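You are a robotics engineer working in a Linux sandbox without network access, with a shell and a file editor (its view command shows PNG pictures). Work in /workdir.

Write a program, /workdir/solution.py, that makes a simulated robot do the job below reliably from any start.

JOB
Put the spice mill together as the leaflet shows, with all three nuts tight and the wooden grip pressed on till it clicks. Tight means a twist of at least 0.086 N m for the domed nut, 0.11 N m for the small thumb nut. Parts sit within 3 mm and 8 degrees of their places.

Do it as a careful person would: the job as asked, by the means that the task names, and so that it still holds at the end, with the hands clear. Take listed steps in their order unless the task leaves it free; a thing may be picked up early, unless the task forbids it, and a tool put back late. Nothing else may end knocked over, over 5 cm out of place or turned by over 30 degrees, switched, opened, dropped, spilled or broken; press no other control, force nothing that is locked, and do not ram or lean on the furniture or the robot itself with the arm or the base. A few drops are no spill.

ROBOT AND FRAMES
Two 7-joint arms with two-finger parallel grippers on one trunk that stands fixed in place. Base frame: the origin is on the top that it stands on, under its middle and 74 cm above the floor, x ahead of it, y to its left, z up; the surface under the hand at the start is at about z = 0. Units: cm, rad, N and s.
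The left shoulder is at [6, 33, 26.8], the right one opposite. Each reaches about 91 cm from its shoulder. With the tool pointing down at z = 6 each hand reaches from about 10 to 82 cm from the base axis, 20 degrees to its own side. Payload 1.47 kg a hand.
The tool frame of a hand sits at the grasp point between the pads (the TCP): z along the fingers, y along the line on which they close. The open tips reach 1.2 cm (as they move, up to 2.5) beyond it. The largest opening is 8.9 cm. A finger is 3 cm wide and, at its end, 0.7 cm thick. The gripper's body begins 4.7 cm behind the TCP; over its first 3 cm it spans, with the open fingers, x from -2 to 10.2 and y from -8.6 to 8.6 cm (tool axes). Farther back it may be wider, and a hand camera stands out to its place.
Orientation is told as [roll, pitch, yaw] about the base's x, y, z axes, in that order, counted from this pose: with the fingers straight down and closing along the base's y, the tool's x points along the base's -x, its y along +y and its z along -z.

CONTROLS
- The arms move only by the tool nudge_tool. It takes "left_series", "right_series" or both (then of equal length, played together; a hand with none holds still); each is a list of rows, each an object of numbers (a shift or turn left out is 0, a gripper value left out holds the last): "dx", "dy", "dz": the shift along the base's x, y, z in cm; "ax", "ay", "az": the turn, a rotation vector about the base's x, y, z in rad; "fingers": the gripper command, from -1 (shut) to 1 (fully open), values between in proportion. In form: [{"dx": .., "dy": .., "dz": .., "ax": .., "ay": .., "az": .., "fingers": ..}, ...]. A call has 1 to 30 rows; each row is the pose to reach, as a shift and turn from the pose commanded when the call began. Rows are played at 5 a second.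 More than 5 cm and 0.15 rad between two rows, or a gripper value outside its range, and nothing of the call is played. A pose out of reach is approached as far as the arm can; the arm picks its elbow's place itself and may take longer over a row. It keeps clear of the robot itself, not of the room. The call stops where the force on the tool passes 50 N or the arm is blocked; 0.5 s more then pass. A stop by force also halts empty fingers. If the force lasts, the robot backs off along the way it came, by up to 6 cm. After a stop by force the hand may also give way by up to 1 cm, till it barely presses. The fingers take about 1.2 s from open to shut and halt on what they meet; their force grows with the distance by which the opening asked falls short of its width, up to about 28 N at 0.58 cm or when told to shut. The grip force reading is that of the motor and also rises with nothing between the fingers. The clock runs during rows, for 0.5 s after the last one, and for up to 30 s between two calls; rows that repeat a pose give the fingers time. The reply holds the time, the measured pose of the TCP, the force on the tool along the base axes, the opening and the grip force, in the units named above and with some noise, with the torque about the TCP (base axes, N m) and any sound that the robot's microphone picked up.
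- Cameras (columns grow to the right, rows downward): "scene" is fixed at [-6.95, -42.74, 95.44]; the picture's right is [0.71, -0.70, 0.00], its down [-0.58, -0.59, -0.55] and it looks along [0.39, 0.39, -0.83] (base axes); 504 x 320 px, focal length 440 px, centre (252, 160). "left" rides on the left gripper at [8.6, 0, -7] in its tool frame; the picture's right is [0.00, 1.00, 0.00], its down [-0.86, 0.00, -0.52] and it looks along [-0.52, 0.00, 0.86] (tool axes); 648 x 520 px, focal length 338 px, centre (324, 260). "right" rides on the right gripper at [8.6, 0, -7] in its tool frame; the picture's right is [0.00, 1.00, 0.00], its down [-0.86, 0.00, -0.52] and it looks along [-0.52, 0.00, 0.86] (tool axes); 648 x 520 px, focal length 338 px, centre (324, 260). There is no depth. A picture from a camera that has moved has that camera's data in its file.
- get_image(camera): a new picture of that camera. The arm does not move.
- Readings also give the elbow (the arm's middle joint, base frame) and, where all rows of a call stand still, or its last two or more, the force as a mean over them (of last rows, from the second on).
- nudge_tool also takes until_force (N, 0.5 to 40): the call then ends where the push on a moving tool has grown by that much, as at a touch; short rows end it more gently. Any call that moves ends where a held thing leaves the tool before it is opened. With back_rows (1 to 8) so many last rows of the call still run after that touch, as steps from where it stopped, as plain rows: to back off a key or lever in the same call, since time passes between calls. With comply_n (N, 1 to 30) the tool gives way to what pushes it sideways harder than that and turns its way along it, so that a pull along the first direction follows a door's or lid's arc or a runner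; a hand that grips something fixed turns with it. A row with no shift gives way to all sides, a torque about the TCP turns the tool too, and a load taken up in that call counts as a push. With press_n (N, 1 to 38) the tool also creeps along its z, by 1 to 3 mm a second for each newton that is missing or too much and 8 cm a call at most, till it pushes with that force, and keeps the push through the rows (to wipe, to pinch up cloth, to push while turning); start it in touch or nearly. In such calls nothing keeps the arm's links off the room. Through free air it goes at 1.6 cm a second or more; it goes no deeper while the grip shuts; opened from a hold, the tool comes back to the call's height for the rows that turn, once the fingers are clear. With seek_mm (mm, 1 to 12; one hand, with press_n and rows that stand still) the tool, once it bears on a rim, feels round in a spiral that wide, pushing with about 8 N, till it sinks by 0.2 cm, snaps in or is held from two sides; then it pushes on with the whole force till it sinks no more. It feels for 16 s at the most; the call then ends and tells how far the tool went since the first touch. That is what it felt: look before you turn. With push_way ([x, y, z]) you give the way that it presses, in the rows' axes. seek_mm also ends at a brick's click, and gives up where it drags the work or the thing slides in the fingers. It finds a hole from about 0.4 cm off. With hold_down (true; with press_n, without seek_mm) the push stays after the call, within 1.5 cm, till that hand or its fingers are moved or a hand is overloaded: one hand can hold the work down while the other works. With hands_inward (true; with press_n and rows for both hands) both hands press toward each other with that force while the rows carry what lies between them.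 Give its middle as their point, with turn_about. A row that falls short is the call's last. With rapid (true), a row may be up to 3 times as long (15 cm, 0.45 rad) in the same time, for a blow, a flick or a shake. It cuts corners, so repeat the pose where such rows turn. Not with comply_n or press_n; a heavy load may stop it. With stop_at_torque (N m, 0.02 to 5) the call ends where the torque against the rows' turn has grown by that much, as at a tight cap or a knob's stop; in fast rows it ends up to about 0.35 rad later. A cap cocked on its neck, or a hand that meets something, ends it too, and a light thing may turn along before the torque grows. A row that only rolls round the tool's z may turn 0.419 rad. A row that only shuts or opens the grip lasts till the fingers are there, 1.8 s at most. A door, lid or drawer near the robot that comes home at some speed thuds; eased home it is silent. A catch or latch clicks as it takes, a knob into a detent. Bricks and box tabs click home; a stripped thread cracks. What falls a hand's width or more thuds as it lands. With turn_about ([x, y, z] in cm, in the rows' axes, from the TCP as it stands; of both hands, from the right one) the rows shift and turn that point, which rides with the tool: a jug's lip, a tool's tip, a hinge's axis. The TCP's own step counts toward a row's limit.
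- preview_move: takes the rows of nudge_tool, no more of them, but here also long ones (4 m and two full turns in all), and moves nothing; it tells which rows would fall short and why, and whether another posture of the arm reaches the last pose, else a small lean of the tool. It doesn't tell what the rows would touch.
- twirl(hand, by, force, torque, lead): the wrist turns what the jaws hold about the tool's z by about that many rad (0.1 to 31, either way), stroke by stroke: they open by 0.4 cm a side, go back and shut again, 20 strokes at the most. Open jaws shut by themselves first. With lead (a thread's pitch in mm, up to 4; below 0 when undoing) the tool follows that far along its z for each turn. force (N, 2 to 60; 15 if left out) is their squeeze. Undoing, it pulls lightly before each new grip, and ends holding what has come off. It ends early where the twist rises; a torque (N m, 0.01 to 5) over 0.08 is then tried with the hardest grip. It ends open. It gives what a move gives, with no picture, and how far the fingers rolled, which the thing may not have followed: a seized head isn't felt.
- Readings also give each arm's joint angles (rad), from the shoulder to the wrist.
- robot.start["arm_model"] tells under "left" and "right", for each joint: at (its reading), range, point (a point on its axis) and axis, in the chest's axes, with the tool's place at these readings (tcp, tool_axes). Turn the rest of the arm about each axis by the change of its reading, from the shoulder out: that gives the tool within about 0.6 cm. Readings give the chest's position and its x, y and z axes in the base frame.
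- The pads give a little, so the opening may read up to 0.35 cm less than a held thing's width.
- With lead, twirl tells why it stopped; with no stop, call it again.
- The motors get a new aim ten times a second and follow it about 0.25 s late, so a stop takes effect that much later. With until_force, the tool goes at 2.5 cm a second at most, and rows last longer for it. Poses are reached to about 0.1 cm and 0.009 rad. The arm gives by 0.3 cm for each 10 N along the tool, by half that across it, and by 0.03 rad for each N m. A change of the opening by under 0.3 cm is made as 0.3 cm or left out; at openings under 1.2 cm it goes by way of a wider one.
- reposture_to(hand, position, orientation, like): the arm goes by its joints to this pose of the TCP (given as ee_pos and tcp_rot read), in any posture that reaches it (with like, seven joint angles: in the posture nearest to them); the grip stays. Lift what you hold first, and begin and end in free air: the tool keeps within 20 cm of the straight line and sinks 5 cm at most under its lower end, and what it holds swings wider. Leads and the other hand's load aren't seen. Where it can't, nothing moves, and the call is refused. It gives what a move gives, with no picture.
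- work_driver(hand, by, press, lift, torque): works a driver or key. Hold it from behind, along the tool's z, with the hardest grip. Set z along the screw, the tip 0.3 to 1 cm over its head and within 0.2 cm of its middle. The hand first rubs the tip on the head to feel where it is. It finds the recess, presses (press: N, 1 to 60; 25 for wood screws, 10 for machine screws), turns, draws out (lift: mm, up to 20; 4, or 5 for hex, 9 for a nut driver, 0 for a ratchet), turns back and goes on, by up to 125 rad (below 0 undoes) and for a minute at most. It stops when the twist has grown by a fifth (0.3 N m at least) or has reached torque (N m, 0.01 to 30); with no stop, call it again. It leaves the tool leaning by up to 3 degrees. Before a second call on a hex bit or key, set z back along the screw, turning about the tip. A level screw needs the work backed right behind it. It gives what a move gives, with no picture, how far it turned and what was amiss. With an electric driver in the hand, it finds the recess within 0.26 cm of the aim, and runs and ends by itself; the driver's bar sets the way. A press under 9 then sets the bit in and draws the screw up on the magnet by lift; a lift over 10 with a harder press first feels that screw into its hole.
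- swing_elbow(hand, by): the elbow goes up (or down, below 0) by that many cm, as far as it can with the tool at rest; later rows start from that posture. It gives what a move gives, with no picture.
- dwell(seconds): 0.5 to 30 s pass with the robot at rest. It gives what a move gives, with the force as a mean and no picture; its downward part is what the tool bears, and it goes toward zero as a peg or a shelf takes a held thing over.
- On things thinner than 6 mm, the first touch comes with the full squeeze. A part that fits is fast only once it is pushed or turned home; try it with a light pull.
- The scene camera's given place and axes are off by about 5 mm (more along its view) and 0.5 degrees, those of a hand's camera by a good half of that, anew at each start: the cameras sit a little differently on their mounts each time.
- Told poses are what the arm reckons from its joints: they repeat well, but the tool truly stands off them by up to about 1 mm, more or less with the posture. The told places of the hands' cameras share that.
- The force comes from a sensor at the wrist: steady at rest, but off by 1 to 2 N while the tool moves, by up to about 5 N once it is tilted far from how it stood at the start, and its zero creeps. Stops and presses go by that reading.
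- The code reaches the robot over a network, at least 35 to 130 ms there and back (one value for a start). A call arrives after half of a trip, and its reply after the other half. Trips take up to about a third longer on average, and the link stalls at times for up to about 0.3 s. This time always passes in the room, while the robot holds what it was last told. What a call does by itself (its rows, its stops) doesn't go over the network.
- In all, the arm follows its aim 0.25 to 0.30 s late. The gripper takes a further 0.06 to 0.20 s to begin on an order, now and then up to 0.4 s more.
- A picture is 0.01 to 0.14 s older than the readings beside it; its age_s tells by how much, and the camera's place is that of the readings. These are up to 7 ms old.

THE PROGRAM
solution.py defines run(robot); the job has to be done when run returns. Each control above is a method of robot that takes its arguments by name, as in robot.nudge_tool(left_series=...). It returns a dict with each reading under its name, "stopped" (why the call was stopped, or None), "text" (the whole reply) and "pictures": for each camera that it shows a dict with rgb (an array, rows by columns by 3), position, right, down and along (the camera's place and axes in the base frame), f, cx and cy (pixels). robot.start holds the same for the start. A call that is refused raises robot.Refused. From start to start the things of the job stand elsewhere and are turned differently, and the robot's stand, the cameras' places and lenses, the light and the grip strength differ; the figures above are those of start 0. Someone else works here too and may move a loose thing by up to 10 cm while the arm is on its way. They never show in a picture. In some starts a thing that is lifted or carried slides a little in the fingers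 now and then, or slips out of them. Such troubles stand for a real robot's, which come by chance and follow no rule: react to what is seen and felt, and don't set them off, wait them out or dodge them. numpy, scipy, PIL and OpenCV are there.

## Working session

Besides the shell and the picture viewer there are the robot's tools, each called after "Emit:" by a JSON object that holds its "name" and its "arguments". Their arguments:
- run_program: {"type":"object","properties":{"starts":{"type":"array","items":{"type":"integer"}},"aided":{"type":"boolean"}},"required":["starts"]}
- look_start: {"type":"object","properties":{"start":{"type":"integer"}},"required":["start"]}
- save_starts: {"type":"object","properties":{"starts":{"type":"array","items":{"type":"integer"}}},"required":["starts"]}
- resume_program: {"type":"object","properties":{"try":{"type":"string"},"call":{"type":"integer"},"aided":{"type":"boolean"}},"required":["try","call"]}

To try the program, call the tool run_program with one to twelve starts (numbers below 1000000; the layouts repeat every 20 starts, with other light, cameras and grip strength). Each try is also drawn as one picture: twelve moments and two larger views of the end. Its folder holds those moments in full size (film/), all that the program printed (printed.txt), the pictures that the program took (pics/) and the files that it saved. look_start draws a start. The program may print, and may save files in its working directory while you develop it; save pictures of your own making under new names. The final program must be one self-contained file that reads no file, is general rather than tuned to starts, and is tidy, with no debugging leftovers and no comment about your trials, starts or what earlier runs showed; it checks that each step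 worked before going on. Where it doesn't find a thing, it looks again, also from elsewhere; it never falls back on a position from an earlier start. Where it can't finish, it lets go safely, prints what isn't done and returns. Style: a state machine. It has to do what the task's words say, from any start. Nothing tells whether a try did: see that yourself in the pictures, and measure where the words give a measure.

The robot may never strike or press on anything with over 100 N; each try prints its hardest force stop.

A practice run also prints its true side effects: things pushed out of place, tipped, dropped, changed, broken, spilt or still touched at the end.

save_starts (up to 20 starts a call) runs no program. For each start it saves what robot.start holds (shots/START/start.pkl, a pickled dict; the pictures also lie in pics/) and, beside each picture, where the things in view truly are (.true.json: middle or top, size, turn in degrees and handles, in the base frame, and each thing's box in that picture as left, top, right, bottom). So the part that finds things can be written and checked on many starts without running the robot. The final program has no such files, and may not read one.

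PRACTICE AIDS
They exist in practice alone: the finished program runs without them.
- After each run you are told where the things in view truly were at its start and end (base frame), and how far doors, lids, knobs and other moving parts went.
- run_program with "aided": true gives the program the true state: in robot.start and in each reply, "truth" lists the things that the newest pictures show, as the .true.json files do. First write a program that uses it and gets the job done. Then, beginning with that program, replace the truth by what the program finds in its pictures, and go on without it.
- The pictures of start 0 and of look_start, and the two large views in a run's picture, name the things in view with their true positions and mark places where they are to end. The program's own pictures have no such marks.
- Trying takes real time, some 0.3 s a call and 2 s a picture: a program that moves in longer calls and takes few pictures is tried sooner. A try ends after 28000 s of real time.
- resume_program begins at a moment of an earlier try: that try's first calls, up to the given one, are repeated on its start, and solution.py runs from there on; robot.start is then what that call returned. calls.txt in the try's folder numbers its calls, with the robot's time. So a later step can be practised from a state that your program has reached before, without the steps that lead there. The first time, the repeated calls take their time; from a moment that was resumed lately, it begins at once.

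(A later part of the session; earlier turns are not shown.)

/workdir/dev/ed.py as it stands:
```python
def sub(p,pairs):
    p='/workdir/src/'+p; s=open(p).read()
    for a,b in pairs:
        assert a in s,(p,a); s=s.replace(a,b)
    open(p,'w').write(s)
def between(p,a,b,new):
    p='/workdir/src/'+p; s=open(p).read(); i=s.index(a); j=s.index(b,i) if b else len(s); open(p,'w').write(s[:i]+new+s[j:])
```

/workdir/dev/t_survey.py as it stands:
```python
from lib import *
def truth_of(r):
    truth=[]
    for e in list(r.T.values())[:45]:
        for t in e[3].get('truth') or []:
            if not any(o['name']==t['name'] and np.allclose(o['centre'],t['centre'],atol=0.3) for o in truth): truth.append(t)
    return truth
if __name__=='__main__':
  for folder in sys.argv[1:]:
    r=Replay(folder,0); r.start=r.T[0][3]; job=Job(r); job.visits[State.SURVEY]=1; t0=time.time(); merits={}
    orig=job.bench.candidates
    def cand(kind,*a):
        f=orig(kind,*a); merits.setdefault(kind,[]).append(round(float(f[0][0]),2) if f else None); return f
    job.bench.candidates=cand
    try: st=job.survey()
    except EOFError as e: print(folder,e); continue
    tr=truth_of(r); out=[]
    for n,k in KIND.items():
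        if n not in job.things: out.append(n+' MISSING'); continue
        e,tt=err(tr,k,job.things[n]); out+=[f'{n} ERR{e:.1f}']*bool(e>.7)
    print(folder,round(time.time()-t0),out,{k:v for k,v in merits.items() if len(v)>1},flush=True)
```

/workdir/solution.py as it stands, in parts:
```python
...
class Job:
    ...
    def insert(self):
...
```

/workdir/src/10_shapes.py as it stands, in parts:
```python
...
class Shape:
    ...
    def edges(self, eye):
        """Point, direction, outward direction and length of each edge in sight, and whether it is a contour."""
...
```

```bash
cd /workdir && sed -n 1,21p src/10_shapes.py; sed -n 55,148p src/10_shapes.py; cat src/30_vision.py; sed -n 318,330p src/90_job.py
```

```text
from collections import Counter
from contextlib import suppress
from dataclasses import dataclass
from enum import Enum, auto
from functools import cached_property, lru_cache
from itertools import product

import cv2
import numpy as np
from scipy.linalg import block_diag

UP = np.array([0.0, 0.0, 1.0])


# ---------------------------------------------------------------- geometry (cm, rad)

def unit(v):
    v = np.asarray(v, float)
    return v / np.maximum(np.linalg.norm(v, axis=-1, keepdims=True), 1e-12)



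def angle_between(A, B):
    return np.linalg.norm(turn_vector(A @ B.T))


def distance(a, b):
    return np.linalg.norm(np.subtract(a, b))


def circle(count):
    return np.arange(count) * 2 * np.pi / count


def middles(lo, hi, gap):
    count = max(1, int(np.ceil((hi - lo) / gap)))
    return lo + (hi - lo) * (np.arange(count) + 0.5) / count, (hi - lo) / count


def crossing(P, ray, lo, hi):
    """Where rays enter and leave a block."""
    a, b = (lo - P) / (ray + 1e-9), (hi - P) / (ray + 1e-9)
    a, b = np.minimum(a, b), np.maximum(a, b)
    return np.maximum(np.maximum(a[..., 0], a[..., 1]), a[..., 2]), np.minimum(np.minimum(b[..., 0], b[..., 1]), b[..., 2])


# ---------------------------------------------------------------- shapes
# A line element is a row: point (3), direction (3), the normals on its two sides (3 + 3), length.

class Solid:
    def __init__(self, at=(0, 0, 0), R=np.eye(3)):
        self.at, self.R = np.array(at, float), R

    def inside(self, P):
        return self.holds((P - self.at) @ self.R)

    def lines(self, gap):
        E = self.own_lines(gap)
        E[:, :12] = (E[:, :12].reshape(-1, 3) @ self.R.T).reshape(-1, 12)
        E[:, :3] += self.at
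        return E

    def skin(self, gap):
        return self.own_skin(gap) @ self.R.T + self.at


class Turned(Solid):
    """A solid of revolution about z, given by its anticlockwise (r, z) outline."""
    CELL = 0.02

    def __init__(self, outline, **pose):
        super().__init__(**pose)
        self.outline = np.array(outline, float)
        self.corner = np.array([0, self.outline[:, 1].min() - 2 * self.CELL])
        cells = (self.outline - self.corner) / self.CELL
        self.section = np.zeros(cells.max(0).astype(int)[::-1] + 4, np.uint8)
        cv2.fillPoly(self.section, [np.round(cells * 16).astype(np.int32)], 1, shift=4)

    def holds(self, P):
        rows, columns = self.section.shape
        r = np.minimum(np.hypot(P[..., 0], P[..., 1]) / self.CELL + 0.5, columns - 1)
        z = np.clip((P[..., 2] - self.corner[1]) / self.CELL + 0.5, 0, rows - 1)
        return self.section[z.astype(int), r.astype(int)] > 0

    def own_lines(self, gap):
        def swept(rz, a):
            return np.c_[rz[0] * np.cos(a), rz[0] * np.sin(a), np.full(len(a), rz[1])]

        sides = np.roll(self.outline, -1, 0) - self.outline
        normals = unit(sides[:, ::-1] * [1, -1])
        rows = []
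        for i, (point, side) in enumerate(zip(self.outline, sides)):
            if point[0] > 0:
                a = circle(max(12, int(2 * np.pi * point[0] / gap)))
                rows.append(np.c_[swept(point, a), swept((1, 0), a + np.pi / 2), swept(normals[i - 1], a),
                                  swept(normals[i], a), np.full(len(a), a[1] * point[0])])
            if normals[i, 0] > 0.05:
                a = circle(40)
                places, length = middles(0, np.linalg.norm(side), gap)
                rows += [np.c_[swept(point + unit(side) * s, a), swept(unit(side), a), swept(normals[i], a - a[1] / 2),
                               swept(normals[i], a + a[1] / 2), np.full(len(a), length)] for s in places]
        return np.vstack(rows)

    def own_skin(self, gap):
        rings = []
        for a, b in zip(self.outline, np.roll(self.outline, -1, 0)):
            for r, z in np.linspace(a, b, int(np.linalg.norm(b - a) / gap) + 1, endpoint=False):
                angle = circle(int(2 * np.pi * r / gap) + 1)
                rings.append(np.c_[r * np.cos(angle), r * np.sin(angle), np.full(len(angle), z)])
        return np.vstack(rings)


class Block(Solid):
    def __init__(self, xs, ys, zs, **pose):
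        super().__init__(**pose)
# ---------------------------------------------------------------- pictures and fits

class View:
    """One picture with its camera, and the robot's body and the known things that may be in the way."""

    def __init__(self, picture, side, mount, body, things):
        self.side, self.rgb, self.body, self.things = side, picture["rgb"], body, things
        self.told = np.array(picture["position"], float), np.array([picture[k] for k in ("right", "down", "along")], float).T
        self.f, self.centre = picture["f"], np.array([picture["cx"], picture["cy"]]) - 0.5
        self.tone = cv2.GaussianBlur(np.sqrt(self.rgb.astype(np.float32) + 6), (0, 0), 0.7)
        self.set_mount(mount)

    def set_mount(self, mount):
        eye, R = self.told
        self.mount, self.eye, self.R = mount, eye + R @ mount[:3], R @ turn(mount[3:])

    def project(self, P):
        Q = (P - self.eye) @ self.R
        return self.f * Q[..., :2] / np.maximum(Q[..., 2:], 0.01) + self.centre

    def rays(self, uv):
        flat = (uv - self.centre) / self.f
        return np.concatenate([flat, np.ones(flat.shape[:-1] + (1,))], -1) @ self.R.T

    def sees(self, P, shape=None):
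        seen = (np.abs(self.project(P) - self.centre) < self.centre - 4).all(1)
        seen[seen] = in_sight(P[seen], self.eye, self.body, self.things, shape)
        return seen

    def colours(self, P, shape=None):
        """Logarithms of red, green and blue at those of the points that are in sight."""
        P = P[self.sees(P, shape)]
        return np.log(sample(self.rgb, self.project(P)[None])[0] + 8.0) if len(P) else np.zeros((0, 3))

    @cached_property
    def edgels(self):
        """The picture's edge pixels: their rays, the directions of the edges on a level plane, their strengths."""
        gx, gy = (cv2.Sobel(self.tone, cv2.CV_32F, *d, scale=0.125) for d in ((1, 0), (0, 1)))
        v, u = np.nonzero(cv2.Canny((200 * gx).astype(np.int16), (200 * gy).astype(np.int16), 25, 25, L2gradient=True))
        gx, gy = gx[v, u], gy[v, u]
        across = 0.5 * np.arctan2(2 * (gx * gy).sum(1), (gx ** 2 - gy ** 2).sum(1))
        power = (gx ** 2 + gy ** 2).sum(1)
        return np.c_[u, v], np.c_[-np.sin(across), np.cos(across)], power / (power + 0.6)


def in_sight(P, eye, body, things, shape):
    """Which points, lying on the given shape, are hidden neither by the robot nor by other things."""
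    seen = np.ones(len(P), bool)
    for screen in [*body, *(thing for thing in things.values() if thing.shape is not shape)]:
        if seen.any():
            seen[seen] = ~screen.hides(P[seen], eye)
    return seen


def sample(image, uv):
    uv = uv.astype(np.float32)
    return cv2.remap(image, uv[..., 0], uv[..., 1], cv2.INTER_LINEAR, borderMode=cv2.BORDER_REPLICATE)


def edges_seen(thing, view):
    """The thing's edges that a picture shows, in its own frame, with their lengths as seen."""
    eye = thing.own(view.eye)
    P, along, out, length, contour = thing.shape.edges(eye)
    seen = np.sqrt(np.maximum(1 - (along * unit(P - eye)).sum(1) ** 2, 0))
    keep = (seen > 0.25) & view.sees(thing.at(P + 0.05 * out), thing.shape)
    return P[keep], along[keep], out[keep], (length * seen)[keep], contour[keep]


def outline(thing, view, edges=None):
    """The thing's edges in a picture: points, pixels, outward normals, lengths as seen, and which are contours."""
    P, along, out, length, contour = edges or edges_seen(thing, view)
    P, along, out = thing.at(P), along @ thing.R.T, out @ thing.R.T
    uv = view.project(P)
    normal = unit((view.project(P + 0.01 * along) - uv)[:, ::-1] * [1, -1])
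    normal *= np.where(((view.project(P + 0.01 * out) - uv) * normal).sum(1) < 0, -1, 1)[:, None]
    return P, uv, normal, length, contour


def matches(thing, view, edges, span):
    """For each edge: its point, pixels moved per cm, the distance to the picture's edge, and a weight."""
    P, uv, normal, length, contour = outline(thing, view, edges)
    if len(P) < 3:
        return np.zeros((0, 8))
    s = np.arange(-span - 1, span + 1.01, 0.5)
    profile = sample(view.tone, uv[:, None] + normal[:, None] * s[:, None])
    slope, s = np.linalg.norm(profile[:, 2:] - profile[:, :-2], axis=2), s[1:-1]
    peak = (slope[:, 1:-1] >= slope[:, :-2]) & (slope[:, 1:-1] > slope[:, 2:])
    merit = peak * np.sqrt(slope[:, 1:-1]) * np.exp(-0.5 * (s[1:-1] / (0.8 * span)) ** 2)
    i, k, found = np.arange(len(P)), merit.argmax(1) + 1, merit.max(1) > 0
    before, top, after = slope[i, k - 1], slope[i, k], slope[i, k + 1]
    offset = s[k] + 0.25 * (before - after) / np.minimum(before - 2 * top + after, -1e-6)
    weight = 4 * length * np.where(contour, 1, 0.6) * top ** 2 / (top ** 2 + 0.6)
    Q = (P - view.eye) @ view.R
    gain = (np.c_[normal, -(normal * Q[:, :2]).sum(1) / Q[:, 2]] * view.f / Q[:, 2:]) @ view.R.T
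    return np.c_[P, gain, offset, weight][found]


def solve(J, offset, weight, span, stiffness, pull):
    x = np.zeros(J.shape[1])
    for scale in (1.0, 0.6, 0.35, 0.35):
        w = weight / (1 + ((offset - J @ x) / (scale * max(span, 2))) ** 2) ** 2
        x = np.linalg.solve(stiffness + (J.T * w) @ J, (J.T * w) @ offset - stiffness @ pull)
    return x


# Ties hold a fit to where it began: one over the variances of its shift and its turn.
FREE = np.diag([0.5, 0.5, 0.5, 1, 1, 1]) ** 2
LEVEL = np.diag([0.5, 0.5, 300, 3000, 3000, 1]) ** 2
STANDING = np.diag([1, 1, 30, 50, 50, 300]) ** 2
SHIFT_ONLY = np.diag([1, 1, 300, 3000, 3000, 3000]) ** 2

# How far a fitted part may shift and turn at its foot, against the box.
LOOSE_SPINDLE, HELD_SPINDLE = (0.04, 0.04, 0.03, 0.02, 0.02, 0.003), (0.04, 0.04, 0.03, 0.004, 0.004, 0.003)
SWINGING = (0.06, 0.06, 0.1, 0.05, 0.05, 0.3)

# How a camera's mount shifts its line of sight at the fingertips, where the line is well known.
AT_TIPS = np.array([[1, 0, 0, 0, 12, -1.4], [0, 1, -0.115, -12.2, 0, 0]])
UNKNOWN_MOUNT = np.diag([3, 3, 3, 200, 200, 200]) ** 2 + 300 ** 2 * AT_TIPS.T @ AT_TIPS
KNOWN_MOUNT = np.diag([30, 30, 30, 400, 400, 400]) ** 2 + 300 ** 2 * AT_TIPS.T @ AT_TIPS


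def fingertips(views, near):
    """The pixel between the ends of the black, nearly shut fingers, in pictures by one camera."""
    u, v = near.astype(int) - (50, 35)
    light = np.median([view.tone[v:v + 80, u:u + 100].mean(2) for view in views], 0)
    black, bright = np.percentile(light, [5, 70])
    dark = np.clip(2 - 3 * (light - black) / (bright - black), 0, 1)
    top = np.clip((dark.sum(1) > 15).argmax(), 4, 55)
    rows, columns = dark[top - 4:top + 6].sum(1), dark[top + 5:top + 25].sum(0)
    return np.array([u + columns @ np.arange(100) / columns.sum(), v + top + 5.5 - rows.sum() / rows[-1]])


def grip_tie(closing, axis, free_spin, free_pivot):
    """A held part may shift a little between the pads, and perhaps spin or pivot on them, but stays square to them."""
    frame = np.array([closing, np.cross(closing, axis), axis])
    turns = [10 if free_pivot else 1500, 1500, 10 if free_spin else 1500]
    return block_diag(14 ** 2 * np.eye(3), frame.T @ np.diag(turns) ** 2 @ frame)


def jointed(base, parts, plays):
    """One tie for a level base and for parts that have some play on it."""
    rows = np.zeros((len(parts), 6, len(parts) + 1, 6))
    for k, (part, play) in enumerate(zip(parts, plays)):
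        for column, thing, sign in ((0, base, -1), (k + 1, part, 1)):
            rows[k, :, column] = np.eye(6)
            rows[k, :3, column, 3:] = np.cross(np.eye(3), part.t - thing.middle).T
            rows[k, :, column] *= sign / np.array(play)[:, None]
    rows = rows.reshape(-1, 6 * len(parts) + 6)
    return rows.T @ rows + block_diag(LEVEL, np.zeros((len(rows), len(rows))))


def adjust(things, ties, views, spans, mount_tie=None):
    """Moves things onto their edges in the pictures. With a tie for the cameras' mounts, these give way too."""
    sides = sorted({view.side for view in views}) if mount_tie is not None else []
    stiffness, first = block_diag(*ties, *[mount_tie] * len(sides)), things
    drift = np.zeros((len(sides), 6))
    for k, span in enumerate(spans):
        if k % 3 == 0:
            pairs = [(i, view, edges_seen(thing, view)) for i, thing in enumerate(things) for view in views]
        rows = []
        for i, view, edges in pairs:
            M = matches(things[i], view, edges, span)
            P, gain, J = M[:, :3], M[:, 3:6], np.zeros((len(M), len(things) + len(sides), 6))
            J[:, i] = np.c_[gain, np.cross(P - things[i].middle, gain)]
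            if sides:
                J[:, len(things) + sides.index(view.side)] = -np.c_[gain @ view.R, np.cross(P - view.eye, gain) @ view.R]
            rows.append(np.c_[J.reshape(len(M), len(stiffness)), M[:, 6:]])
        A = np.vstack(rows)
        pull = [np.r_[a.middle - b.middle, turn_vector(a.R @ b.R.T)] for a, b in zip(things, first)]
        x = solve(A[:, :-2], A[:, -2], A[:, -1], span, stiffness, np.concatenate([*pull, *drift])).reshape(-1, 6)
        things = [thing.moved(step[:3], turn(step[3:])) for thing, step in zip(things, x)]
        drift += x[len(things):]
        for view in views if sides else []:
            view.set_mount(view.mount + x[len(things) + sides.index(view.side)])
    return things


def refine(thing, views, spans=(5, 3, 2, 1.5), tie=FREE):
    return adjust([thing], [tie], views, spans)[0]


        slides = product((-0.6, -0.3, 0, 0.3, 0.6), [0], (-0.4, 0, 0.3, 0.6, 0.9))
        still, slid = fit([grasped], firm), fit([self.part, *(grasped.moved(hand.R @ slide) for slide in slides)], firm)
        for_slide = 0.1 if sum(support(slid, [view])[0] > 0 for view in views) > 1 else 0.2
        for_pivot = 0.15 if self.step.sweep else 0.05
        options = [(still, firm, 0), (slid, firm, for_slide), (pivoted(still), loose, for_pivot), (pivoted(slid), loose, for_slide + for_pivot)]
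        part, tie, _ = max(options, key=lambda option: max(support(option[0], views)[0], 0.35) - option[2])
        part, = self.bench.measure_mill(views, [part], [tie])
        load.thing = (keyed(kind, part, views) if kind in KEYS and support(part, views)[0] > 0.3 else part).within(hand.R, hand.p)
        if support(part, views)[0] > support(still, views)[0] + 0.22:
            load.anchor = load.thing
        if self.step.name == "crank":
            self.things["spindle"] = keyed("spindle", self.things["spindle"], views)
        hand.read()
```

```bash
cd /workdir && python - <<'E'
import sys; sys.path.insert(0,'dev')
from ed import *
sub('30_vision.py',[('"""The picture\'s edge pixels: their rays, the directions of the edges on a level plane, their strengths."""','"""The picture\'s edge pixels, with the directions and the strengths of their edges."""')])
sub('10_shapes.py',[('from collections import Counter\n','''"""Puts the spice mill together as the leaflet shows.

The things are found by fitting their shapes to the edges in the hand cameras' pictures. A state machine (Job) then takes
the leaflet's steps in turn: it finds the part, grasps it, lines it up, puts it in by touch, and checks that it sits.
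"""
from collections import Counter
''')])
E
export OMP_NUM_THREADS=1 OPENBLAS_NUM_THREADS=1; cd dev; (python t_survey.py 038_start153 038_start158 2>&1 | tail -6 | cut -c1-300 > /tmp/a.txt &) ; python t_survey.py 038_start160 038_start166 2>&1 | tail -6 | cut -c1-300; sleep 5; cat /tmp/a.txt; cd ..; python dev/build.py; python -m pyflakes solution.py 2>&1 | head; wc solution.py; grep -n "open(\|pickle\|truth\|start [0-9]\|trial" solution.py; awk 'length>150' solution.py | wc -l; rm -rf old/src041; cp -r src old/src041; cp solution.py old/solution041.py
```

```text
  File "/workdir/dev/t_survey.py", line 20, in <module>
    e,tt=err(tr,k,job.things[n]); out+=[f'{n} ERR{e:.1f}']*bool(e>.7)
         ~~~^^^^^^^^^^^^^^^^^^^^
  File "/workdir/dev/lib.py", line 34, in err
    t=min((t for t in tr if TRUE.get(t['name'])==kind),key=lambda t:np.linalg.norm(np.array(t['centre'][:2])-th.middle[:2]))
ValueError: min() iterable argument is empty
  File "/workdir/dev/t_survey.py", line 20, in <module>
    e,tt=err(tr,k,job.things[n]); out+=[f'{n} ERR{e:.1f}']*bool(e>.7)
         ~~~^^^^^^^^^^^^^^^^^^^^
  File "/workdir/dev/lib.py", line 34, in err
    t=min((t for t in tr if TRUE.get(t['name'])==kind),key=lambda t:np.linalg.norm(np.array(t['centre'][:2])-th.middle[:2]))
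ValueError: min() iterable argument is empty
python3.13: No module named pyflakes
  2416  14838 120712 solution.py
0
```

```bash
cd /workdir/dev; export OMP_NUM_THREADS=1 OPENBLAS_NUM_THREADS=1; F=($(ls ../runs | grep '^033')); (python t_survey.py ${F[0]} ${F[1]} ${F[2]} 2>&1 | tail -3 | cut -c1-300 > /tmp/a.txt &) ; python t_survey.py ${F[3]} ${F[4]} ${F[5]} 2>&1 | tail -3 | cut -c1-300; sleep 8; cat /tmp/a.txt
```

```text
033_start127 28 [] {}
033_start128 31 [] {'spindle': [0.64, 0.64]}
033_start130 28 ['crank ERR1.6'] {}
033_start121 34 ['drawer ERR3.7'] {'crank': [0.52, 0.52], 'washer': [0.54, 0.54], 'domed nut': [0.52, 0.52], 'grip': [0.53, 0.53]}
033_start123 29 ['drawer ERR3.5'] {}
033_start126 29 [] {}
```

```bash
cd /workdir/dev; grep -h "^     crank\|^     drawer" ../runs/033_start130/log.txt ../runs/033_start121/log.txt ../runs/033_start123/log.txt | cut -c1-140; grep -h "=> CHOOSE.*\(crank\|drawer\)" ../runs/033_start130/log.txt ../runs/033_start121/log.txt | cut -c1-140; export OMP_NUM_THREADS=1 OPENBLAS_NUM_THREADS=1; sed 's/^from lib import \*/from lib import *\nLOOKS["crank"]=(15, (-1.3, -0.3), (-0.4, 0), (-0.36, -0.15))/' t_survey.py > t_survey_old.py; python t_survey_old.py 033_start130 2>&1 | tail -1 | cut -c1-200
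```

```text
     drawer at [20.63 20.63  2.65] tilt 1 yaw 0 | err [0.03 0.13 0.25] tilt 0 yaw 0
     crank at [ 38.71 -16.69   2.84] tilt 2 yaw -6 | err [0.01 0.11 0.04] tilt 0 yaw 85
     drawer at [25.57 30.46  2.28] tilt 0 yaw 0 | err [-0.03 -0.04 -0.12] tilt 0 yaw 0
     crank at [46.47 -4.06  1.91] tilt 10 yaw -170 | err [ 0.17 -0.06 -0.19] tilt 9 yaw -80
     drawer at [25.45 30.59  2.4 ] tilt 0 yaw 0 | err [-0.15  0.09  0.  ] tilt 0 yaw 0
     crank at [42.6  -8.42  2.29] tilt 2 yaw -18 | err [-0.    0.08  0.29] tilt 0 yaw 72
  => CHOOSE cpu 1.2 drawer at [20.51 20.74  2.4 ] tilt 0 yaw -0 | err [-0.09  0.24 -0.  ] tilt 0 yaw 0
  => CHOOSE cpu 1.7 crank at [ 38.69 -16.73   2.74] tilt 1 yaw -5 | err [-0.01  0.07 -0.06] tilt 0 yaw 85
  => CHOOSE cpu 1.6 drawer at [25.57 30.5   2.4 ] tilt 0 yaw -0 | err [-0.03  0.    0.  ] tilt 0 yaw 0
  => CHOOSE cpu 3.3 crank at [46.21 -4.04  2.07] tilt 9 yaw -170 | err [-0.09 -0.04 -0.03] tilt 9 yaw -80
033_start130 29 ['crank ERR1.6'] {}
```

Emit:
{"name": "run_program", "arguments": {"starts": [163,164,165,167,168,169,170,171,175,177,180,181], "aided": false}}

```text
start 163: the program ran to its end; ended at 2078 s after 998 calls; force stops 0; side effects: none; picture: runs/041_start163/film.png
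truly, at the start (base frame, cm): spice mill box middle [35.5, 11.9, 4.8], turned -96.0 degrees; spice drawer middle [25.6, 30.5, 2.4], turned -90.0 degrees; mill spindle middle [41.5, 29.3, 7.4], turned -90.0 degrees; cone burr middle [43.1, 33.6, 1.8], turned -166.0 degrees; ring burr middle [41.5, 43.5, 1.8], turned -90.0 degrees; red hopper middle [28.0, 42.0, 3.3], turned 0.0 degrees; hopper cover middle [30.4, -15.2, 2.1], turned -16.0 degrees; spacer collar middle [47.3, -16.4, 1.0], turned -121.0 degrees; iron crank middle [42.6, -8.5, 2.0], turned -18.0 degrees; crank washer middle [22.5, -5.0, 2.0], turned -90.0 degrees; small thumb nut middle [20.9, -15.8, 1.8], turned 130.0 degrees; small thumb nut middle [21.2, -29.8, 1.0], turned -121.0 degrees; domed nut middle [36.4, -0.4, 1.5], turned 71.0 degrees; wooden crank grip middle [40.2, -25.4, 1.3], turned -152.0 degrees; crank board middle [32.5, -12.5, 1.3], turned -90.0 degrees; spice mill leaflet middle [58.0, 21.0, 13.3], turned -90.0 degrees
truly, at the end (base frame, cm): spice mill box middle [35.6, 12.0, 4.8], turned -96.0 degrees; spice drawer middle [33.5, 12.2, 2.8], turned -96.0 degrees; ring burr middle [35.5, 12.0, 8.2], turned 84.0 degrees; red hopper middle [35.5, 12.1, 10.5], turned -96.0 degrees; hopper cover middle [35.5, 12.0, 13.7], turned -147.0 degrees; spacer collar middle [35.5, 12.0, 15.5], turned -74.0 degrees; iron crank middle [35.1, 7.8, 17.2], turned -95.0 degrees; crank washer middle [35.5, 12.0, 17.2], turned 25.0 degrees; small thumb nut middle [36.2, 18.8, 9.5], turned -118.0 degrees; small thumb nut middle [34.7, 5.2, 9.5], turned 73.0 degrees; domed nut middle [35.5, 12.0, 18.5], turned 55.0 degrees; wooden crank grip middle [34.8, 3.5, 18.4], turned -173.0 degrees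; burr board middle [32.5, 36.5, 1.9], turned -90.0 degrees
CARRY: the cone slipped out
CARRY: the cover slipped out
CARRY: the crank slipped out
GRASP: the crank slipped out
The spice mill is put together.

start 164: the program ran to its end; ended at 1656 s after 832 calls; force stops 0; side effects: none; picture: runs/041_start164/film.png
truly, at the start (base frame, cm): spice mill box middle [36.1, 7.2, 4.8], turned -91.0 degrees; spice drawer middle [25.6, 25.5, 2.4], turned -90.0 degrees; mill spindle middle [41.5, 24.3, 7.4], turned -90.0 degrees; cone burr middle [38.2, 29.7, 1.8], turned -63.0 degrees; ring burr middle [42.9, 39.1, 1.8], turned -135.0 degrees; red hopper middle [28.0, 37.0, 3.3], turned 0.0 degrees; hopper cover middle [29.2, -20.6, 2.1], turned 96.0 degrees; spacer collar middle [36.9, -12.0, 1.3], turned 2.0 degrees; iron crank middle [45.3, -20.4, 2.0], turned 17.0 degrees; crank washer middle [22.5, -10.0, 2.0], turned -90.0 degrees; small thumb nut middle [20.2, -20.5, 1.8], turned -90.0 degrees; small thumb nut middle [26.0, -34.2, 1.0], turned 163.0 degrees; domed nut middle [47.8, -12.2, 1.5], turned 36.0 degrees; wooden crank grip middle [45.8, -29.6, 1.6], turned -89.0 degrees; spice mill leaflet middle [58.0, 16.0, 13.3], turned -90.0 degrees; burr board middle [32.5, 31.5, 1.9], turned -90.0 degrees
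truly, at the end (base frame, cm): spice mill box middle [36.0, 7.1, 4.8], turned -90.0 degrees; spice drawer middle [33.9, 7.1, 2.8], turned -90.0 degrees; red hopper middle [36.0, 7.2, 10.5], turned -90.0 degrees; hopper cover middle [36.0, 7.1, 13.7], turned 125.0 degrees; spacer collar middle [36.0, 7.1, 15.5], turned -11.0 degrees; iron crank middle [36.0, 2.9, 17.2], turned -90.0 degrees; crank washer middle [36.0, 7.1, 17.2], turned -133.0 degrees; small thumb nut middle [36.0, 13.9, 9.5], turned 114.0 degrees; small thumb nut middle [35.9, 0.3, 9.5], turned -177.0 degrees; domed nut middle [36.0, 7.1, 18.4], turned 13.0 degrees; wooden crank grip middle [36.1, -1.4, 18.4], turned 123.0 degrees; burr board middle [32.5, 31.5, 1.9], turned -90.0 degrees
INSERT: the crank does not go in
The spice mill is put together.

start 165: the program ran to its end; ended at 1574 s after 785 calls; force stops 0; side effects: none; picture: runs/041_start165/film.png
truly, at the start (base frame, cm): spice mill box middle [39.8, 2.2, 4.8], turned -91.0 degrees; spice drawer middle [25.6, 20.5, 2.4], turned -90.0 degrees; mill spindle middle [41.5, 19.3, 7.4], turned -90.0 degrees; cone burr middle [42.7, 14.6, 1.5], turned 152.0 degrees; ring burr middle [43.4, 31.7, 1.8], turned -26.0 degrees; red hopper middle [28.0, 32.0, 3.3], turned 0.0 degrees; hopper cover middle [34.2, -30.3, 2.1], turned -147.0 degrees; spacer collar middle [32.8, -21.0, 1.3], turned 51.0 degrees; iron crank middle [47.5, -19.9, 1.6], turned 88.0 degrees; crank washer middle [22.5, -15.0, 2.0], turned -90.0 degrees; domed nut middle [28.2, -15.3, 1.9], turned -161.0 degrees; wooden crank grip middle [42.3, -20.6, 2.1], turned -92.0 degrees; spice mill leaflet middle [58.0, 11.0, 13.3], turned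 -90.0 degrees; burr board middle [32.5, 26.5, 1.9], turned -90.0 degrees; crank board middle [32.5, -22.5, 1.3], turned -90.0 degrees
truly, at the end (base frame, cm): spice mill box middle [39.9, 2.4, 4.8], turned -90.0 degrees; spice drawer middle [37.8, 2.4, 2.8], turned -90.0 degrees; ring burr middle [39.7, 2.3, 8.2], turned -88.0 degrees; red hopper middle [39.7, 2.5, 10.5], turned 90.0 degrees; hopper cover middle [39.7, 2.4, 13.7], turned -74.0 degrees; spacer collar middle [39.8, 2.4, 15.5], turned -15.0 degrees; iron crank middle [40.0, -1.8, 17.2], turned -86.0 degrees; crank washer middle [39.7, 2.4, 17.2], turned 167.0 degrees; small thumb nut middle [39.8, 9.2, 9.5], turned -144.0 degrees; small thumb nut middle [39.8, -4.4, 9.5], turned 43.0 degrees; domed nut middle [39.7, 2.4, 18.4], turned -47.0 degrees; wooden crank grip middle [40.3, -6.1, 18.4], turned -54.0 degrees; burr board middle [32.5, 26.5, 1.9], turned -90.0 degrees
The spice mill is put together.

start 167: the program ran to its end; ended at 2089 s after 1055 calls; force stops 0; side effects: none; picture: runs/041_start167/film.png
truly, at the start (base frame, cm): spice mill box middle [35.4, 2.7, 4.8], turned -90.0 degrees; spice drawer middle [33.3, 19.4, 2.4], turned 23.0 degrees; mill spindle middle [41.5, 19.3, 7.4], turned -90.0 degrees; cone burr middle [41.5, 26.5, 1.8], turned -90.0 degrees; ring burr middle [41.5, 33.5, 1.8], turned -90.0 degrees; red hopper middle [28.0, 32.0, 3.3], turned 0.0 degrees; hopper cover middle [33.0, -28.0, 2.1], turned -90.0 degrees; spacer collar middle [47.2, -31.9, 1.0], turned -77.0 degrees; iron crank middle [43.5, -15.8, 2.8], turned 41.0 degrees; crank washer middle [22.5, -15.0, 2.0], turned -90.0 degrees; small thumb nut middle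 [26.7, -38.7, 1.0], turned -79.0 degrees; domed nut middle [24.7, -20.7, 1.9], turned -55.0 degrees; wooden crank grip middle [42.5, -27.0, 2.1], turned 112.0 degrees; spice mill leaflet middle [58.0, 11.0, 13.3], turned -90.0 degrees; burr board middle [32.5, 26.5, 1.9], turned -90.0 degrees; crank board middle [32.5, -22.5, 1.3], turned -90.0 degrees
truly, at the end (base frame, cm): spice mill box middle [35.4, 2.7, 4.8], turned -90.0 degrees; spice drawer middle [33.3, 2.8, 2.8], turned -90.0 degrees; red hopper middle [35.2, 2.8, 10.5], turned -90.0 degrees; hopper cover middle [35.2, 2.8, 13.7], turned -34.0 degrees; spacer collar middle [35.2, 2.8, 15.5], turned 124.0 degrees; iron crank middle [37.3, -0.8, 16.8], turned -60.0 degrees; crank washer middle [17.1, 4.8, 0.2], turned -82.0 degrees; small thumb nut middle [35.2, -4.1, 9.5], turned 63.0 degrees; domed nut middle [24.7, -20.7, 1.9], turned -55.0 degrees; wooden crank grip middle [42.8, -26.8, 2.1], turned 36.0 degrees; burr board middle [32.5, 26.5, 1.9], turned -90.0 degrees
INSERT: the washer does not go in
INSERT: the washer does not go in
GRASP: the fingers did not close on the washer
GRASP: the fingers did not close on the washer
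GRASP: the fingers did not close on the washer
GRASP: the fingers did not close on the washer
GRASP: the fingers did not close on the washer
GRASP: the fingers did not close on the washer
GRASP: the fingers did not close on the washer
GRASP: the fingers did not close on the washer
GRASP: the fingers did not close on the washer
GRASP: the fingers did not close on the washer
GRASP: the fingers did not close on the washer
GRASP: the fingers did not close on the washer
GRASP: the fingers did not close on the washer
GRASP: the fingers did not close on the washer
GRASP: the fingers did not close on the washer
GRASP: the fingers did not close on the washer
GRASP: the fingers did not close on the washer
GRASP: the fingers did not close on the washer
GRASP: the fingers did not close on the washer
Not done: washer, domed nut, grip.

start 168: the program ran to its end; ended at 1674 s after 832 calls; force stops 0; side effects: none; picture: runs/041_start168/film.png
truly, at the start (base frame, cm): spice mill box middle [32.1, 0.1, 4.8], turned -91.0 degrees; spice drawer middle [20.6, 20.5, 2.4], turned -90.0 degrees; mill spindle middle [36.5, 19.3, 7.4], turned -90.0 degrees; cone burr middle [38.7, 25.9, 1.8], turned 33.0 degrees; ring burr middle [36.5, 33.5, 1.8], turned -90.0 degrees; red hopper middle [23.0, 32.0, 3.3], turned 0.0 degrees; hopper cover middle [29.7, -31.4, 2.1], turned 14.0 degrees; spacer collar middle [38.9, -13.7, 1.3], turned -51.0 degrees; iron crank middle [35.8, -20.5, 2.0], turned -169.0 degrees; crank washer middle [17.5, -15.0, 2.0], turned -90.0 degrees; small thumb nut middle [13.7, -22.0, 1.8], turned -176.0 degrees; small thumb nut middle [16.0, -27.2, 1.8], turned -79.0 degrees; domed nut middle [17.5, -20.5, 1.9], turned -90.0 degrees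; wooden crank grip middle [23.8, -22.8, 2.1], turned -33.0 degrees; spice mill leaflet middle [53.0, 11.0, 13.3], turned -90.0 degrees; burr board middle [27.5, 26.5, 1.9], turned -90.0 degrees
truly, at the end (base frame, cm): spice mill box middle [32.1, 0.1, 4.8], turned -91.0 degrees; spice drawer middle [30.0, 0.2, 2.8], turned -91.0 degrees; red hopper middle [32.0, 0.2, 10.5], turned 88.0 degrees; hopper cover middle [32.0, 0.2, 13.7], turned 65.0 degrees; spacer collar middle [32.0, 0.2, 15.5], turned -131.0 degrees; iron crank middle [32.0, -4.1, 17.2], turned -89.0 degrees; crank washer middle [32.0, 0.2, 17.2], turned -124.0 degrees; small thumb nut middle [32.1, 6.9, 9.5], turned -17.0 degrees; small thumb nut middle [31.9, -6.7, 9.5], turned 79.0 degrees; domed nut middle [32.0, 0.1, 18.4], turned 15.0 degrees; wooden crank grip middle [32.1, -8.4, 18.4], turned 60.0 degrees; burr board middle [27.5, 26.5, 1.9], turned -90.0 degrees
The spice mill is put together.

start 169: the program ran to its end; ended at 1625 s after 813 calls; force stops 0; side effects: none; picture: runs/041_start169/film.png
truly, at the start (base frame, cm): spice mill box middle [36.6, -5.0, 4.8], turned -86.0 degrees; spice drawer middle [25.6, 15.5, 2.4], turned -90.0 degrees; mill spindle middle [41.5, 14.3, 7.4], turned -90.0 degrees; cone burr middle [38.0, 13.3, 1.8], turned -7.0 degrees; ring burr middle [45.0, 32.6, 1.7], turned 7.0 degrees; red hopper middle [35.5, 30.6, 3.3], turned -88.0 degrees; hopper cover middle [31.9, -27.9, 2.1], turned -4.0 degrees; spacer collar middle [37.0, -17.5, 1.3], turned -68.0 degrees; iron crank middle [44.2, -40.2, 1.8], turned -109.0 degrees; crank washer middle [22.5, -20.0, 2.0], turned -90.0 degrees; small thumb nut middle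 [16.6, -26.1, 1.0], turned 147.0 degrees; domed nut middle [43.4, -30.3, 1.9], turned -70.0 degrees; wooden crank grip middle [37.2, -40.8, 1.3], turned -39.0 degrees; spice mill leaflet middle [58.5, 5.0, 13.3], turned -90.0 degrees; crank board middle [32.5, -27.5, 1.3], turned -90.0 degrees; burr board middle [32.5, 21.5, 1.9], turned -90.0 degrees
truly, at the end (base frame, cm): spice mill box middle [36.8, -4.9, 4.8], turned -86.0 degrees; spice drawer middle [34.7, -5.2, 2.8], turned -86.0 degrees; ring burr middle [36.7, -5.0, 8.2], turned 95.0 degrees; red hopper middle [36.6, -4.8, 10.5], turned -87.0 degrees; hopper cover middle [36.6, -4.9, 13.7], turned 46.0 degrees; spacer collar middle [36.6, -4.9, 15.5], turned -43.0 degrees; iron crank middle [36.9, -9.1, 17.2], turned -86.0 degrees; crank washer middle [36.6, -4.9, 17.2], turned -100.0 degrees; small thumb nut middle [36.2, 1.9, 9.5], turned 123.0 degrees; small thumb nut middle [37.1, -11.7, 9.5], turned -155.0 degrees; domed nut middle [36.6, -4.9, 18.4], turned 173.0 degrees; wooden crank grip middle [37.3, -13.4, 18.4], turned -40.0 degrees; crank board middle [32.5, -27.5, 1.3], turned -90.0 degrees
GRASP: the cover slipped out
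GRASP: the cover slipped out
The spice mill is put together.

start 170: the program ran to its end; ended at 1690 s after 853 calls; force stops 0; side effects: none; picture: runs/041_start170/film.png
truly, at the start (base frame, cm): spice mill box middle [31.0, 2.6, 4.8], turned -85.0 degrees; spice drawer middle [20.6, 20.5, 2.4], turned -90.0 degrees; mill spindle middle [36.5, 19.3, 7.4], turned -90.0 degrees; cone burr middle [39.4, 23.6, 1.8], turned 146.0 degrees; ring burr middle [36.5, 33.5, 1.8], turned -90.0 degrees; red hopper middle [23.0, 32.0, 3.3], turned 0.0 degrees; hopper cover middle [27.2, -24.6, 2.1], turned 11.0 degrees; spacer collar middle [31.0, -11.7, 1.3], turned 26.0 degrees; iron crank middle [38.7, -16.8, 2.8], turned -5.0 degrees; crank washer middle [17.5, -15.0, 2.0], turned -90.0 degrees; small thumb nut middle [20.2, -37.8, 1.0], turned -23.0 degrees; domed nut middle [42.8, -28.1, 1.5], turned 72.0 degrees; wooden crank grip middle [39.0, -8.0, 1.3], turned 35.0 degrees; spice mill leaflet middle [53.0, 11.0, 13.3], turned -90.0 degrees; crank board middle [27.5, -22.5, 1.3], turned -90.0 degrees; burr board middle [27.5, 26.5, 1.9], turned -90.0 degrees
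truly, at the end (base frame, cm): spice mill box middle [31.1, 2.7, 4.8], turned -84.0 degrees; spice drawer middle [29.0, 2.6, 2.8], turned -84.0 degrees; red hopper middle [31.0, 2.8, 10.5], turned 96.0 degrees; hopper cover middle [31.0, 2.7, 13.7], turned 53.0 degrees; spacer collar middle [31.0, 2.7, 15.5], turned -67.0 degrees; iron crank middle [31.5, -1.5, 17.2], turned -83.0 degrees; crank washer middle [31.0, 2.7, 17.2], turned 149.0 degrees; small thumb nut middle [30.4, 9.5, 9.5], turned 100.0 degrees; small thumb nut middle [31.7, -4.1, 9.5], turned 81.0 degrees; domed nut middle [31.0, 2.6, 18.5], turned 33.0 degrees; wooden crank grip middle [32.0, -5.8, 18.3], turned -68.0 degrees; burr board middle [27.5, 26.5, 1.9], turned -90.0 degrees
SET_DOWN: the right arm fell short
The spice mill is put together.

start 171: the program ran to its end; ended at 1754 s after 861 calls; force stops 0; side effects: none; picture: runs/041_start171/film.png
truly, at the start (base frame, cm): spice mill box middle [34.3, 9.1, 4.8], turned -89.0 degrees; spice drawer middle [20.6, 25.5, 2.4], turned -90.0 degrees; mill spindle middle [36.5, 24.3, 7.4], turned -90.0 degrees; cone burr middle [32.1, 22.1, 1.8], turned -3.0 degrees; ring burr middle [36.1, 33.9, 1.8], turned -50.0 degrees; red hopper middle [23.0, 37.0, 3.3], turned 0.0 degrees; hopper cover middle [28.0, -23.0, 2.1], turned -90.0 degrees; spacer collar middle [42.0, -11.1, 1.1], turned 73.0 degrees; iron crank middle [34.5, -12.1, 2.7], turned -134.0 degrees; crank washer middle [17.5, -10.0, 2.0], turned -90.0 degrees; small thumb nut middle [17.5, -20.8, 1.8], turned -90.0 degrees; small thumb nut middle [1.4, -21.1, 1.0], turned -135.0 degrees; domed nut middle [24.4, -12.0, 1.9], turned -149.0 degrees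; wooden crank grip middle [35.4, -23.7, 2.1], turned 8.0 degrees; spice mill leaflet middle [53.0, 16.0, 13.3], turned -90.0 degrees; crank board middle [27.5, -17.5, 1.3], turned -90.0 degrees
truly, at the end (base frame, cm): spice mill box middle [34.3, 9.1, 4.8], turned -89.0 degrees; spice drawer middle [32.2, 9.0, 2.8], turned -89.0 degrees; red hopper middle [34.3, 9.2, 10.5], turned 91.0 degrees; hopper cover middle [34.3, 9.2, 13.7], turned -52.0 degrees; spacer collar middle [34.4, 9.1, 15.5], turned 138.0 degrees; iron crank middle [34.3, 4.9, 17.2], turned -91.0 degrees; small thumb nut middle [34.1, 15.9, 9.5], turned -129.0 degrees; small thumb nut middle [34.4, 2.3, 9.5], turned -68.0 degrees; domed nut middle [34.4, 9.1, 18.4], turned -47.0 degrees; wooden crank grip middle [34.3, 0.6, 18.4], turned -16.0 degrees; burr board middle [27.5, 31.5, 1.9], turned -90.0 degrees
GRASP: the left arm fell short
GRASP: the left arm fell short
The spice mill is put together.

start 175: the program ran to its end; ended at 1473 s after 743 calls; force stops 0; side effects: none; picture: runs/041_start175/film.png
truly, at the start (base frame, cm): spice mill box middle [38.5, 11.7, 4.8], turned -79.0 degrees; spice drawer middle [25.6, 30.5, 2.4], turned -90.0 degrees; mill spindle middle [41.5, 29.3, 7.4], turned -90.0 degrees; cone burr middle [34.7, 29.6, 1.8], turned 34.0 degrees; ring burr middle [41.7, 46.7, 1.8], turned 94.0 degrees; red hopper middle [28.0, 42.0, 3.3], turned 0.0 degrees; hopper cover middle [38.7, -23.8, 2.1], turned 59.0 degrees; spacer collar middle [32.3, -10.9, 1.3], turned -160.0 degrees; iron crank middle [41.3, -7.9, 2.4], turned -2.0 degrees; crank washer middle [22.5, -5.0, 2.0], turned -90.0 degrees; small thumb nut middle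 [10.6, -14.3, 1.0], turned -32.0 degrees; small thumb nut middle [26.9, -17.2, 1.8], turned 58.0 degrees; domed nut middle [47.5, -17.2, 1.5], turned 162.0 degrees; wooden crank grip middle [27.7, -6.7, 2.1], turned -110.0 degrees; spice mill leaflet middle [58.7, 19.5, 13.3], turned -90.0 degrees; crank board middle [32.5, -12.5, 1.3], turned -90.0 degrees
truly, at the end (base frame, cm): spice mill box middle [38.7, 11.9, 4.8], turned -79.0 degrees; spice drawer middle [36.6, 11.5, 2.8], turned -79.0 degrees; ring burr middle [38.6, 11.9, 8.2], turned 102.0 degrees; red hopper middle [38.6, 11.9, 10.5], turned 101.0 degrees; hopper cover middle [38.6, 11.9, 13.7], turned -168.0 degrees; spacer collar middle [38.6, 11.9, 15.5], turned 94.0 degrees; iron crank middle [39.5, 7.8, 17.2], turned -77.0 degrees; crank washer middle [38.5, 11.9, 17.2], turned 21.0 degrees; small thumb nut middle [39.9, 5.2, 9.5], turned 137.0 degrees; small thumb nut middle [37.3, 18.6, 9.5], turned 132.0 degrees; domed nut middle [38.6, 11.9, 18.4], turned 101.0 degrees; wooden crank grip middle [40.4, 3.6, 18.4], turned 144.0 degrees; burr board middle [32.5, 36.5, 1.9], turned -90.0 degrees
The spice mill is put together.

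start 177: the program ran to its end; ended at 1505 s after 781 calls; force stops 0; side effects: none; picture: runs/041_start177/film.png
truly, at the start (base frame, cm): spice mill box middle [39.1, 0.5, 4.8], turned -83.0 degrees; spice drawer middle [25.6, 20.5, 2.4], turned -90.0 degrees; mill spindle middle [41.5, 19.3, 7.4], turned -90.0 degrees; cone burr middle [41.0, 23.8, 1.8], turned 8.0 degrees; ring burr middle [35.9, 15.6, 1.8], turned 96.0 degrees; red hopper middle [38.7, 35.4, 3.3], turned -171.0 degrees; hopper cover middle [33.1, -23.2, 2.1], turned -17.0 degrees; spacer collar middle [43.0, -34.0, 1.1], turned -176.0 degrees; iron crank middle [41.0, -13.1, 2.0], turned 8.0 degrees; small thumb nut middle [30.9, -32.0, 1.8], turned -159.0 degrees; domed nut middle [22.5, -20.5, 1.9], turned -90.0 degrees; wooden crank grip middle [45.0, -18.6, 2.1], turned -109.0 degrees; spice mill leaflet middle [58.4, 12.0, 13.3], turned -90.0 degrees; crank board middle [32.5, -22.5, 1.3], turned -90.0 degrees; burr board middle [32.5, 26.5, 1.9], turned -90.0 degrees
truly, at the end (base frame, cm): spice mill box middle [39.1, 0.5, 4.8], turned -83.0 degrees; spice drawer middle [37.0, 0.3, 2.8], turned -83.0 degrees; ring burr middle [39.0, 0.4, 8.2], turned 98.0 degrees; red hopper middle [38.9, 0.6, 10.5], turned -83.0 degrees; hopper cover middle [39.0, 0.5, 13.7], turned 29.0 degrees; spacer collar middle [39.0, 0.5, 15.5], turned -161.0 degrees; iron crank middle [39.6, -3.6, 17.2], turned -81.0 degrees; crank washer middle [39.0, 0.5, 17.2], turned -99.0 degrees; small thumb nut middle [38.1, 7.2, 9.5], turned -127.0 degrees; small thumb nut middle [39.8, -6.3, 9.5], turned 176.0 degrees; domed nut middle [38.9, 0.5, 18.4], turned 37.0 degrees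; wooden crank grip middle [40.3, -7.9, 18.4], turned -37.0 degrees; burr board middle [32.5, 26.5, 1.9], turned -90.0 degrees
The spice mill is put together.

start 180: the program ran to its end; ended at 1858 s after 916 calls; force stops 0; side effects: none; picture: runs/041_start180/film.png
truly, at the start (base frame, cm): spice mill box middle [38.5, 3.7, 4.8], turned -88.0 degrees; spice drawer middle [25.6, 20.5, 2.4], turned -90.0 degrees; mill spindle middle [41.5, 19.3, 7.4], turned -90.0 degrees; cone burr middle [43.4, 24.7, 1.8], turned 61.0 degrees; ring burr middle [43.9, 38.1, 1.6], turned 84.0 degrees; red hopper middle [28.0, 32.0, 3.3], turned 0.0 degrees; hopper cover middle [33.4, -34.4, 1.9], turned 5.0 degrees; spacer collar middle [27.6, -20.4, 1.3], turned 171.0 degrees; iron crank middle [45.0, -28.3, 2.0], turned -1.0 degrees; crank washer middle [22.5, -15.0, 2.0], turned -90.0 degrees; small thumb nut middle [22.5, -25.8, 1.8], turned -90.0 degrees; small thumb nut middle [26.2, -29.9, 1.8], turned 75.0 degrees; domed nut middle [47.4, -16.1, 1.6], turned -80.0 degrees; wooden crank grip middle [44.2, -35.5, 1.3], turned -98.0 degrees; spice mill leaflet middle [58.4, 9.3, 13.3], turned -91.0 degrees; crank board middle [32.5, -22.5, 1.3], turned -90.0 degrees
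truly, at the end (base frame, cm): spice mill box middle [38.5, 3.9, 4.8], turned -83.0 degrees; spice drawer middle [36.4, 3.8, 2.8], turned -83.0 degrees; ring burr middle [38.4, 3.9, 8.2], turned 96.0 degrees; red hopper middle [38.4, 4.0, 10.5], turned 96.0 degrees; hopper cover middle [38.5, 4.0, 13.7], turned 26.0 degrees; spacer collar middle [38.5, 4.0, 15.5], turned -180.0 degrees; iron crank middle [39.0, -0.2, 17.2], turned -83.0 degrees; crank washer middle [38.5, 4.0, 17.2], turned -103.0 degrees; small thumb nut middle [37.7, 10.7, 9.5], turned -46.0 degrees; small thumb nut middle [39.2, -2.8, 9.5], turned 163.0 degrees; domed nut middle [38.5, 4.0, 18.5], turned -152.0 degrees; wooden crank grip middle [39.6, -4.5, 18.4], turned -12.0 degrees; burr board middle [32.5, 26.5, 1.9], turned -90.0 degrees
INSERT: the hopper does not go in
GRASP: the left thumb nut slipped out
PRESS_ON: the right hand was stopped: stopped in row 4 (right hand): the held thing left the tool; the commanded pose is now the measured one
The spice mill is put together.

start 181: the program ran to its end; ended at 1540 s after 780 calls; force stops 0; side effects: none; picture: runs/041_start181/film.png
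truly, at the start (base frame, cm): spice mill box middle [38.3, 11.4, 4.8], turned -100.0 degrees; spice drawer middle [25.6, 30.5, 2.4], turned -90.0 degrees; mill spindle middle [41.5, 29.3, 7.4], turned -90.0 degrees; cone burr middle [45.3, 33.0, 1.8], turned -178.0 degrees; ring burr middle [42.5, 46.2, 1.8], turned 88.0 degrees; red hopper middle [28.0, 42.0, 3.3], turned 0.0 degrees; hopper cover middle [35.4, -13.8, 2.1], turned -176.0 degrees; spacer collar middle [33.0, -2.3, 1.3], turned 93.0 degrees; iron crank middle [46.3, -4.0, 2.1], turned -170.0 degrees; crank washer middle [22.5, -5.0, 2.0], turned -90.0 degrees; small thumb nut middle [25.6, -14.8, 1.8], turned 22.0 degrees; small thumb nut middle [8.1, -20.8, 1.0], turned 69.0 degrees; domed nut middle [37.5, -24.7, 1.5], turned 10.0 degrees; wooden crank grip middle [45.4, -17.1, 2.1], turned -20.0 degrees; spice mill leaflet middle [58.0, 21.0, 13.3], turned -90.0 degrees; crank board middle [32.5, -12.5, 1.3], turned -90.0 degrees
truly, at the end (base frame, cm): spice mill box middle [38.2, 11.3, 4.8], turned -100.0 degrees; spice drawer middle [36.1, 11.6, 2.8], turned -100.0 degrees; red hopper middle [38.2, 11.4, 10.5], turned -100.0 degrees; hopper cover middle [38.2, 11.3, 13.7], turned 92.0 degrees; iron crank middle [37.6, 7.1, 17.2], turned -98.0 degrees; small thumb nut middle [37.0, 4.6, 9.5], turned -11.0 degrees; small thumb nut middle [39.3, 18.0, 9.5], turned 31.0 degrees; domed nut middle [38.2, 11.3, 18.4], turned 66.0 degrees; wooden crank grip middle [37.0, 2.9, 18.4], turned -95.0 degrees; burr board middle [32.5, 36.5, 1.9], turned -90.0 degrees
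The spice mill is put together.
```

```bash
cd /workdir; cmp solution.py old/solution041.py && echo same; ls runs/041_start167; ls runs/041_start167/film; ls runs/041_start167/pics | grep png | sed 's/.png//; s/_left/l/; s/_right/r/' | sort -n | awk '$1+0>640' | head -70 | tr '\n' ' '; tail -3 runs/041_start167/calls.txt
```

```text
same
calls.txt
film
film.png
pics
printed.txt
solution.py
00_0s.png
01_47s.png
02_123s.png
03_197s.png
04_316s.png
05_507s.png
06_696s.png
07_957s.png
08_1184s.png
09_1463s.png
10_1711s.png
11_2089s.png
642l 643r 657l 658r 662l 664l 670r 674r 679r 688l 689r 692l 693r 708l 709r 727l 728r 731l 732r 747l 748r 771r 775r 784l 792l 794l 797l 805l 807l 810l 818l 820l 824l 832l 834l 837l 850l 854l 863r 872r 874r 877r 885r 889r 895r 903r 907r 916l 924l 928l 933l 941l 945l 952r 960r 965r 970r 978r 982r 990l 998l 1002l 1010r 1019r 1023r 1026r 1034r 1036r 1039r 1047r 1053 2084.6 s nudge_tool
1054 2086.6 s reposture_to
1055 2088.5 s reposture_to
```

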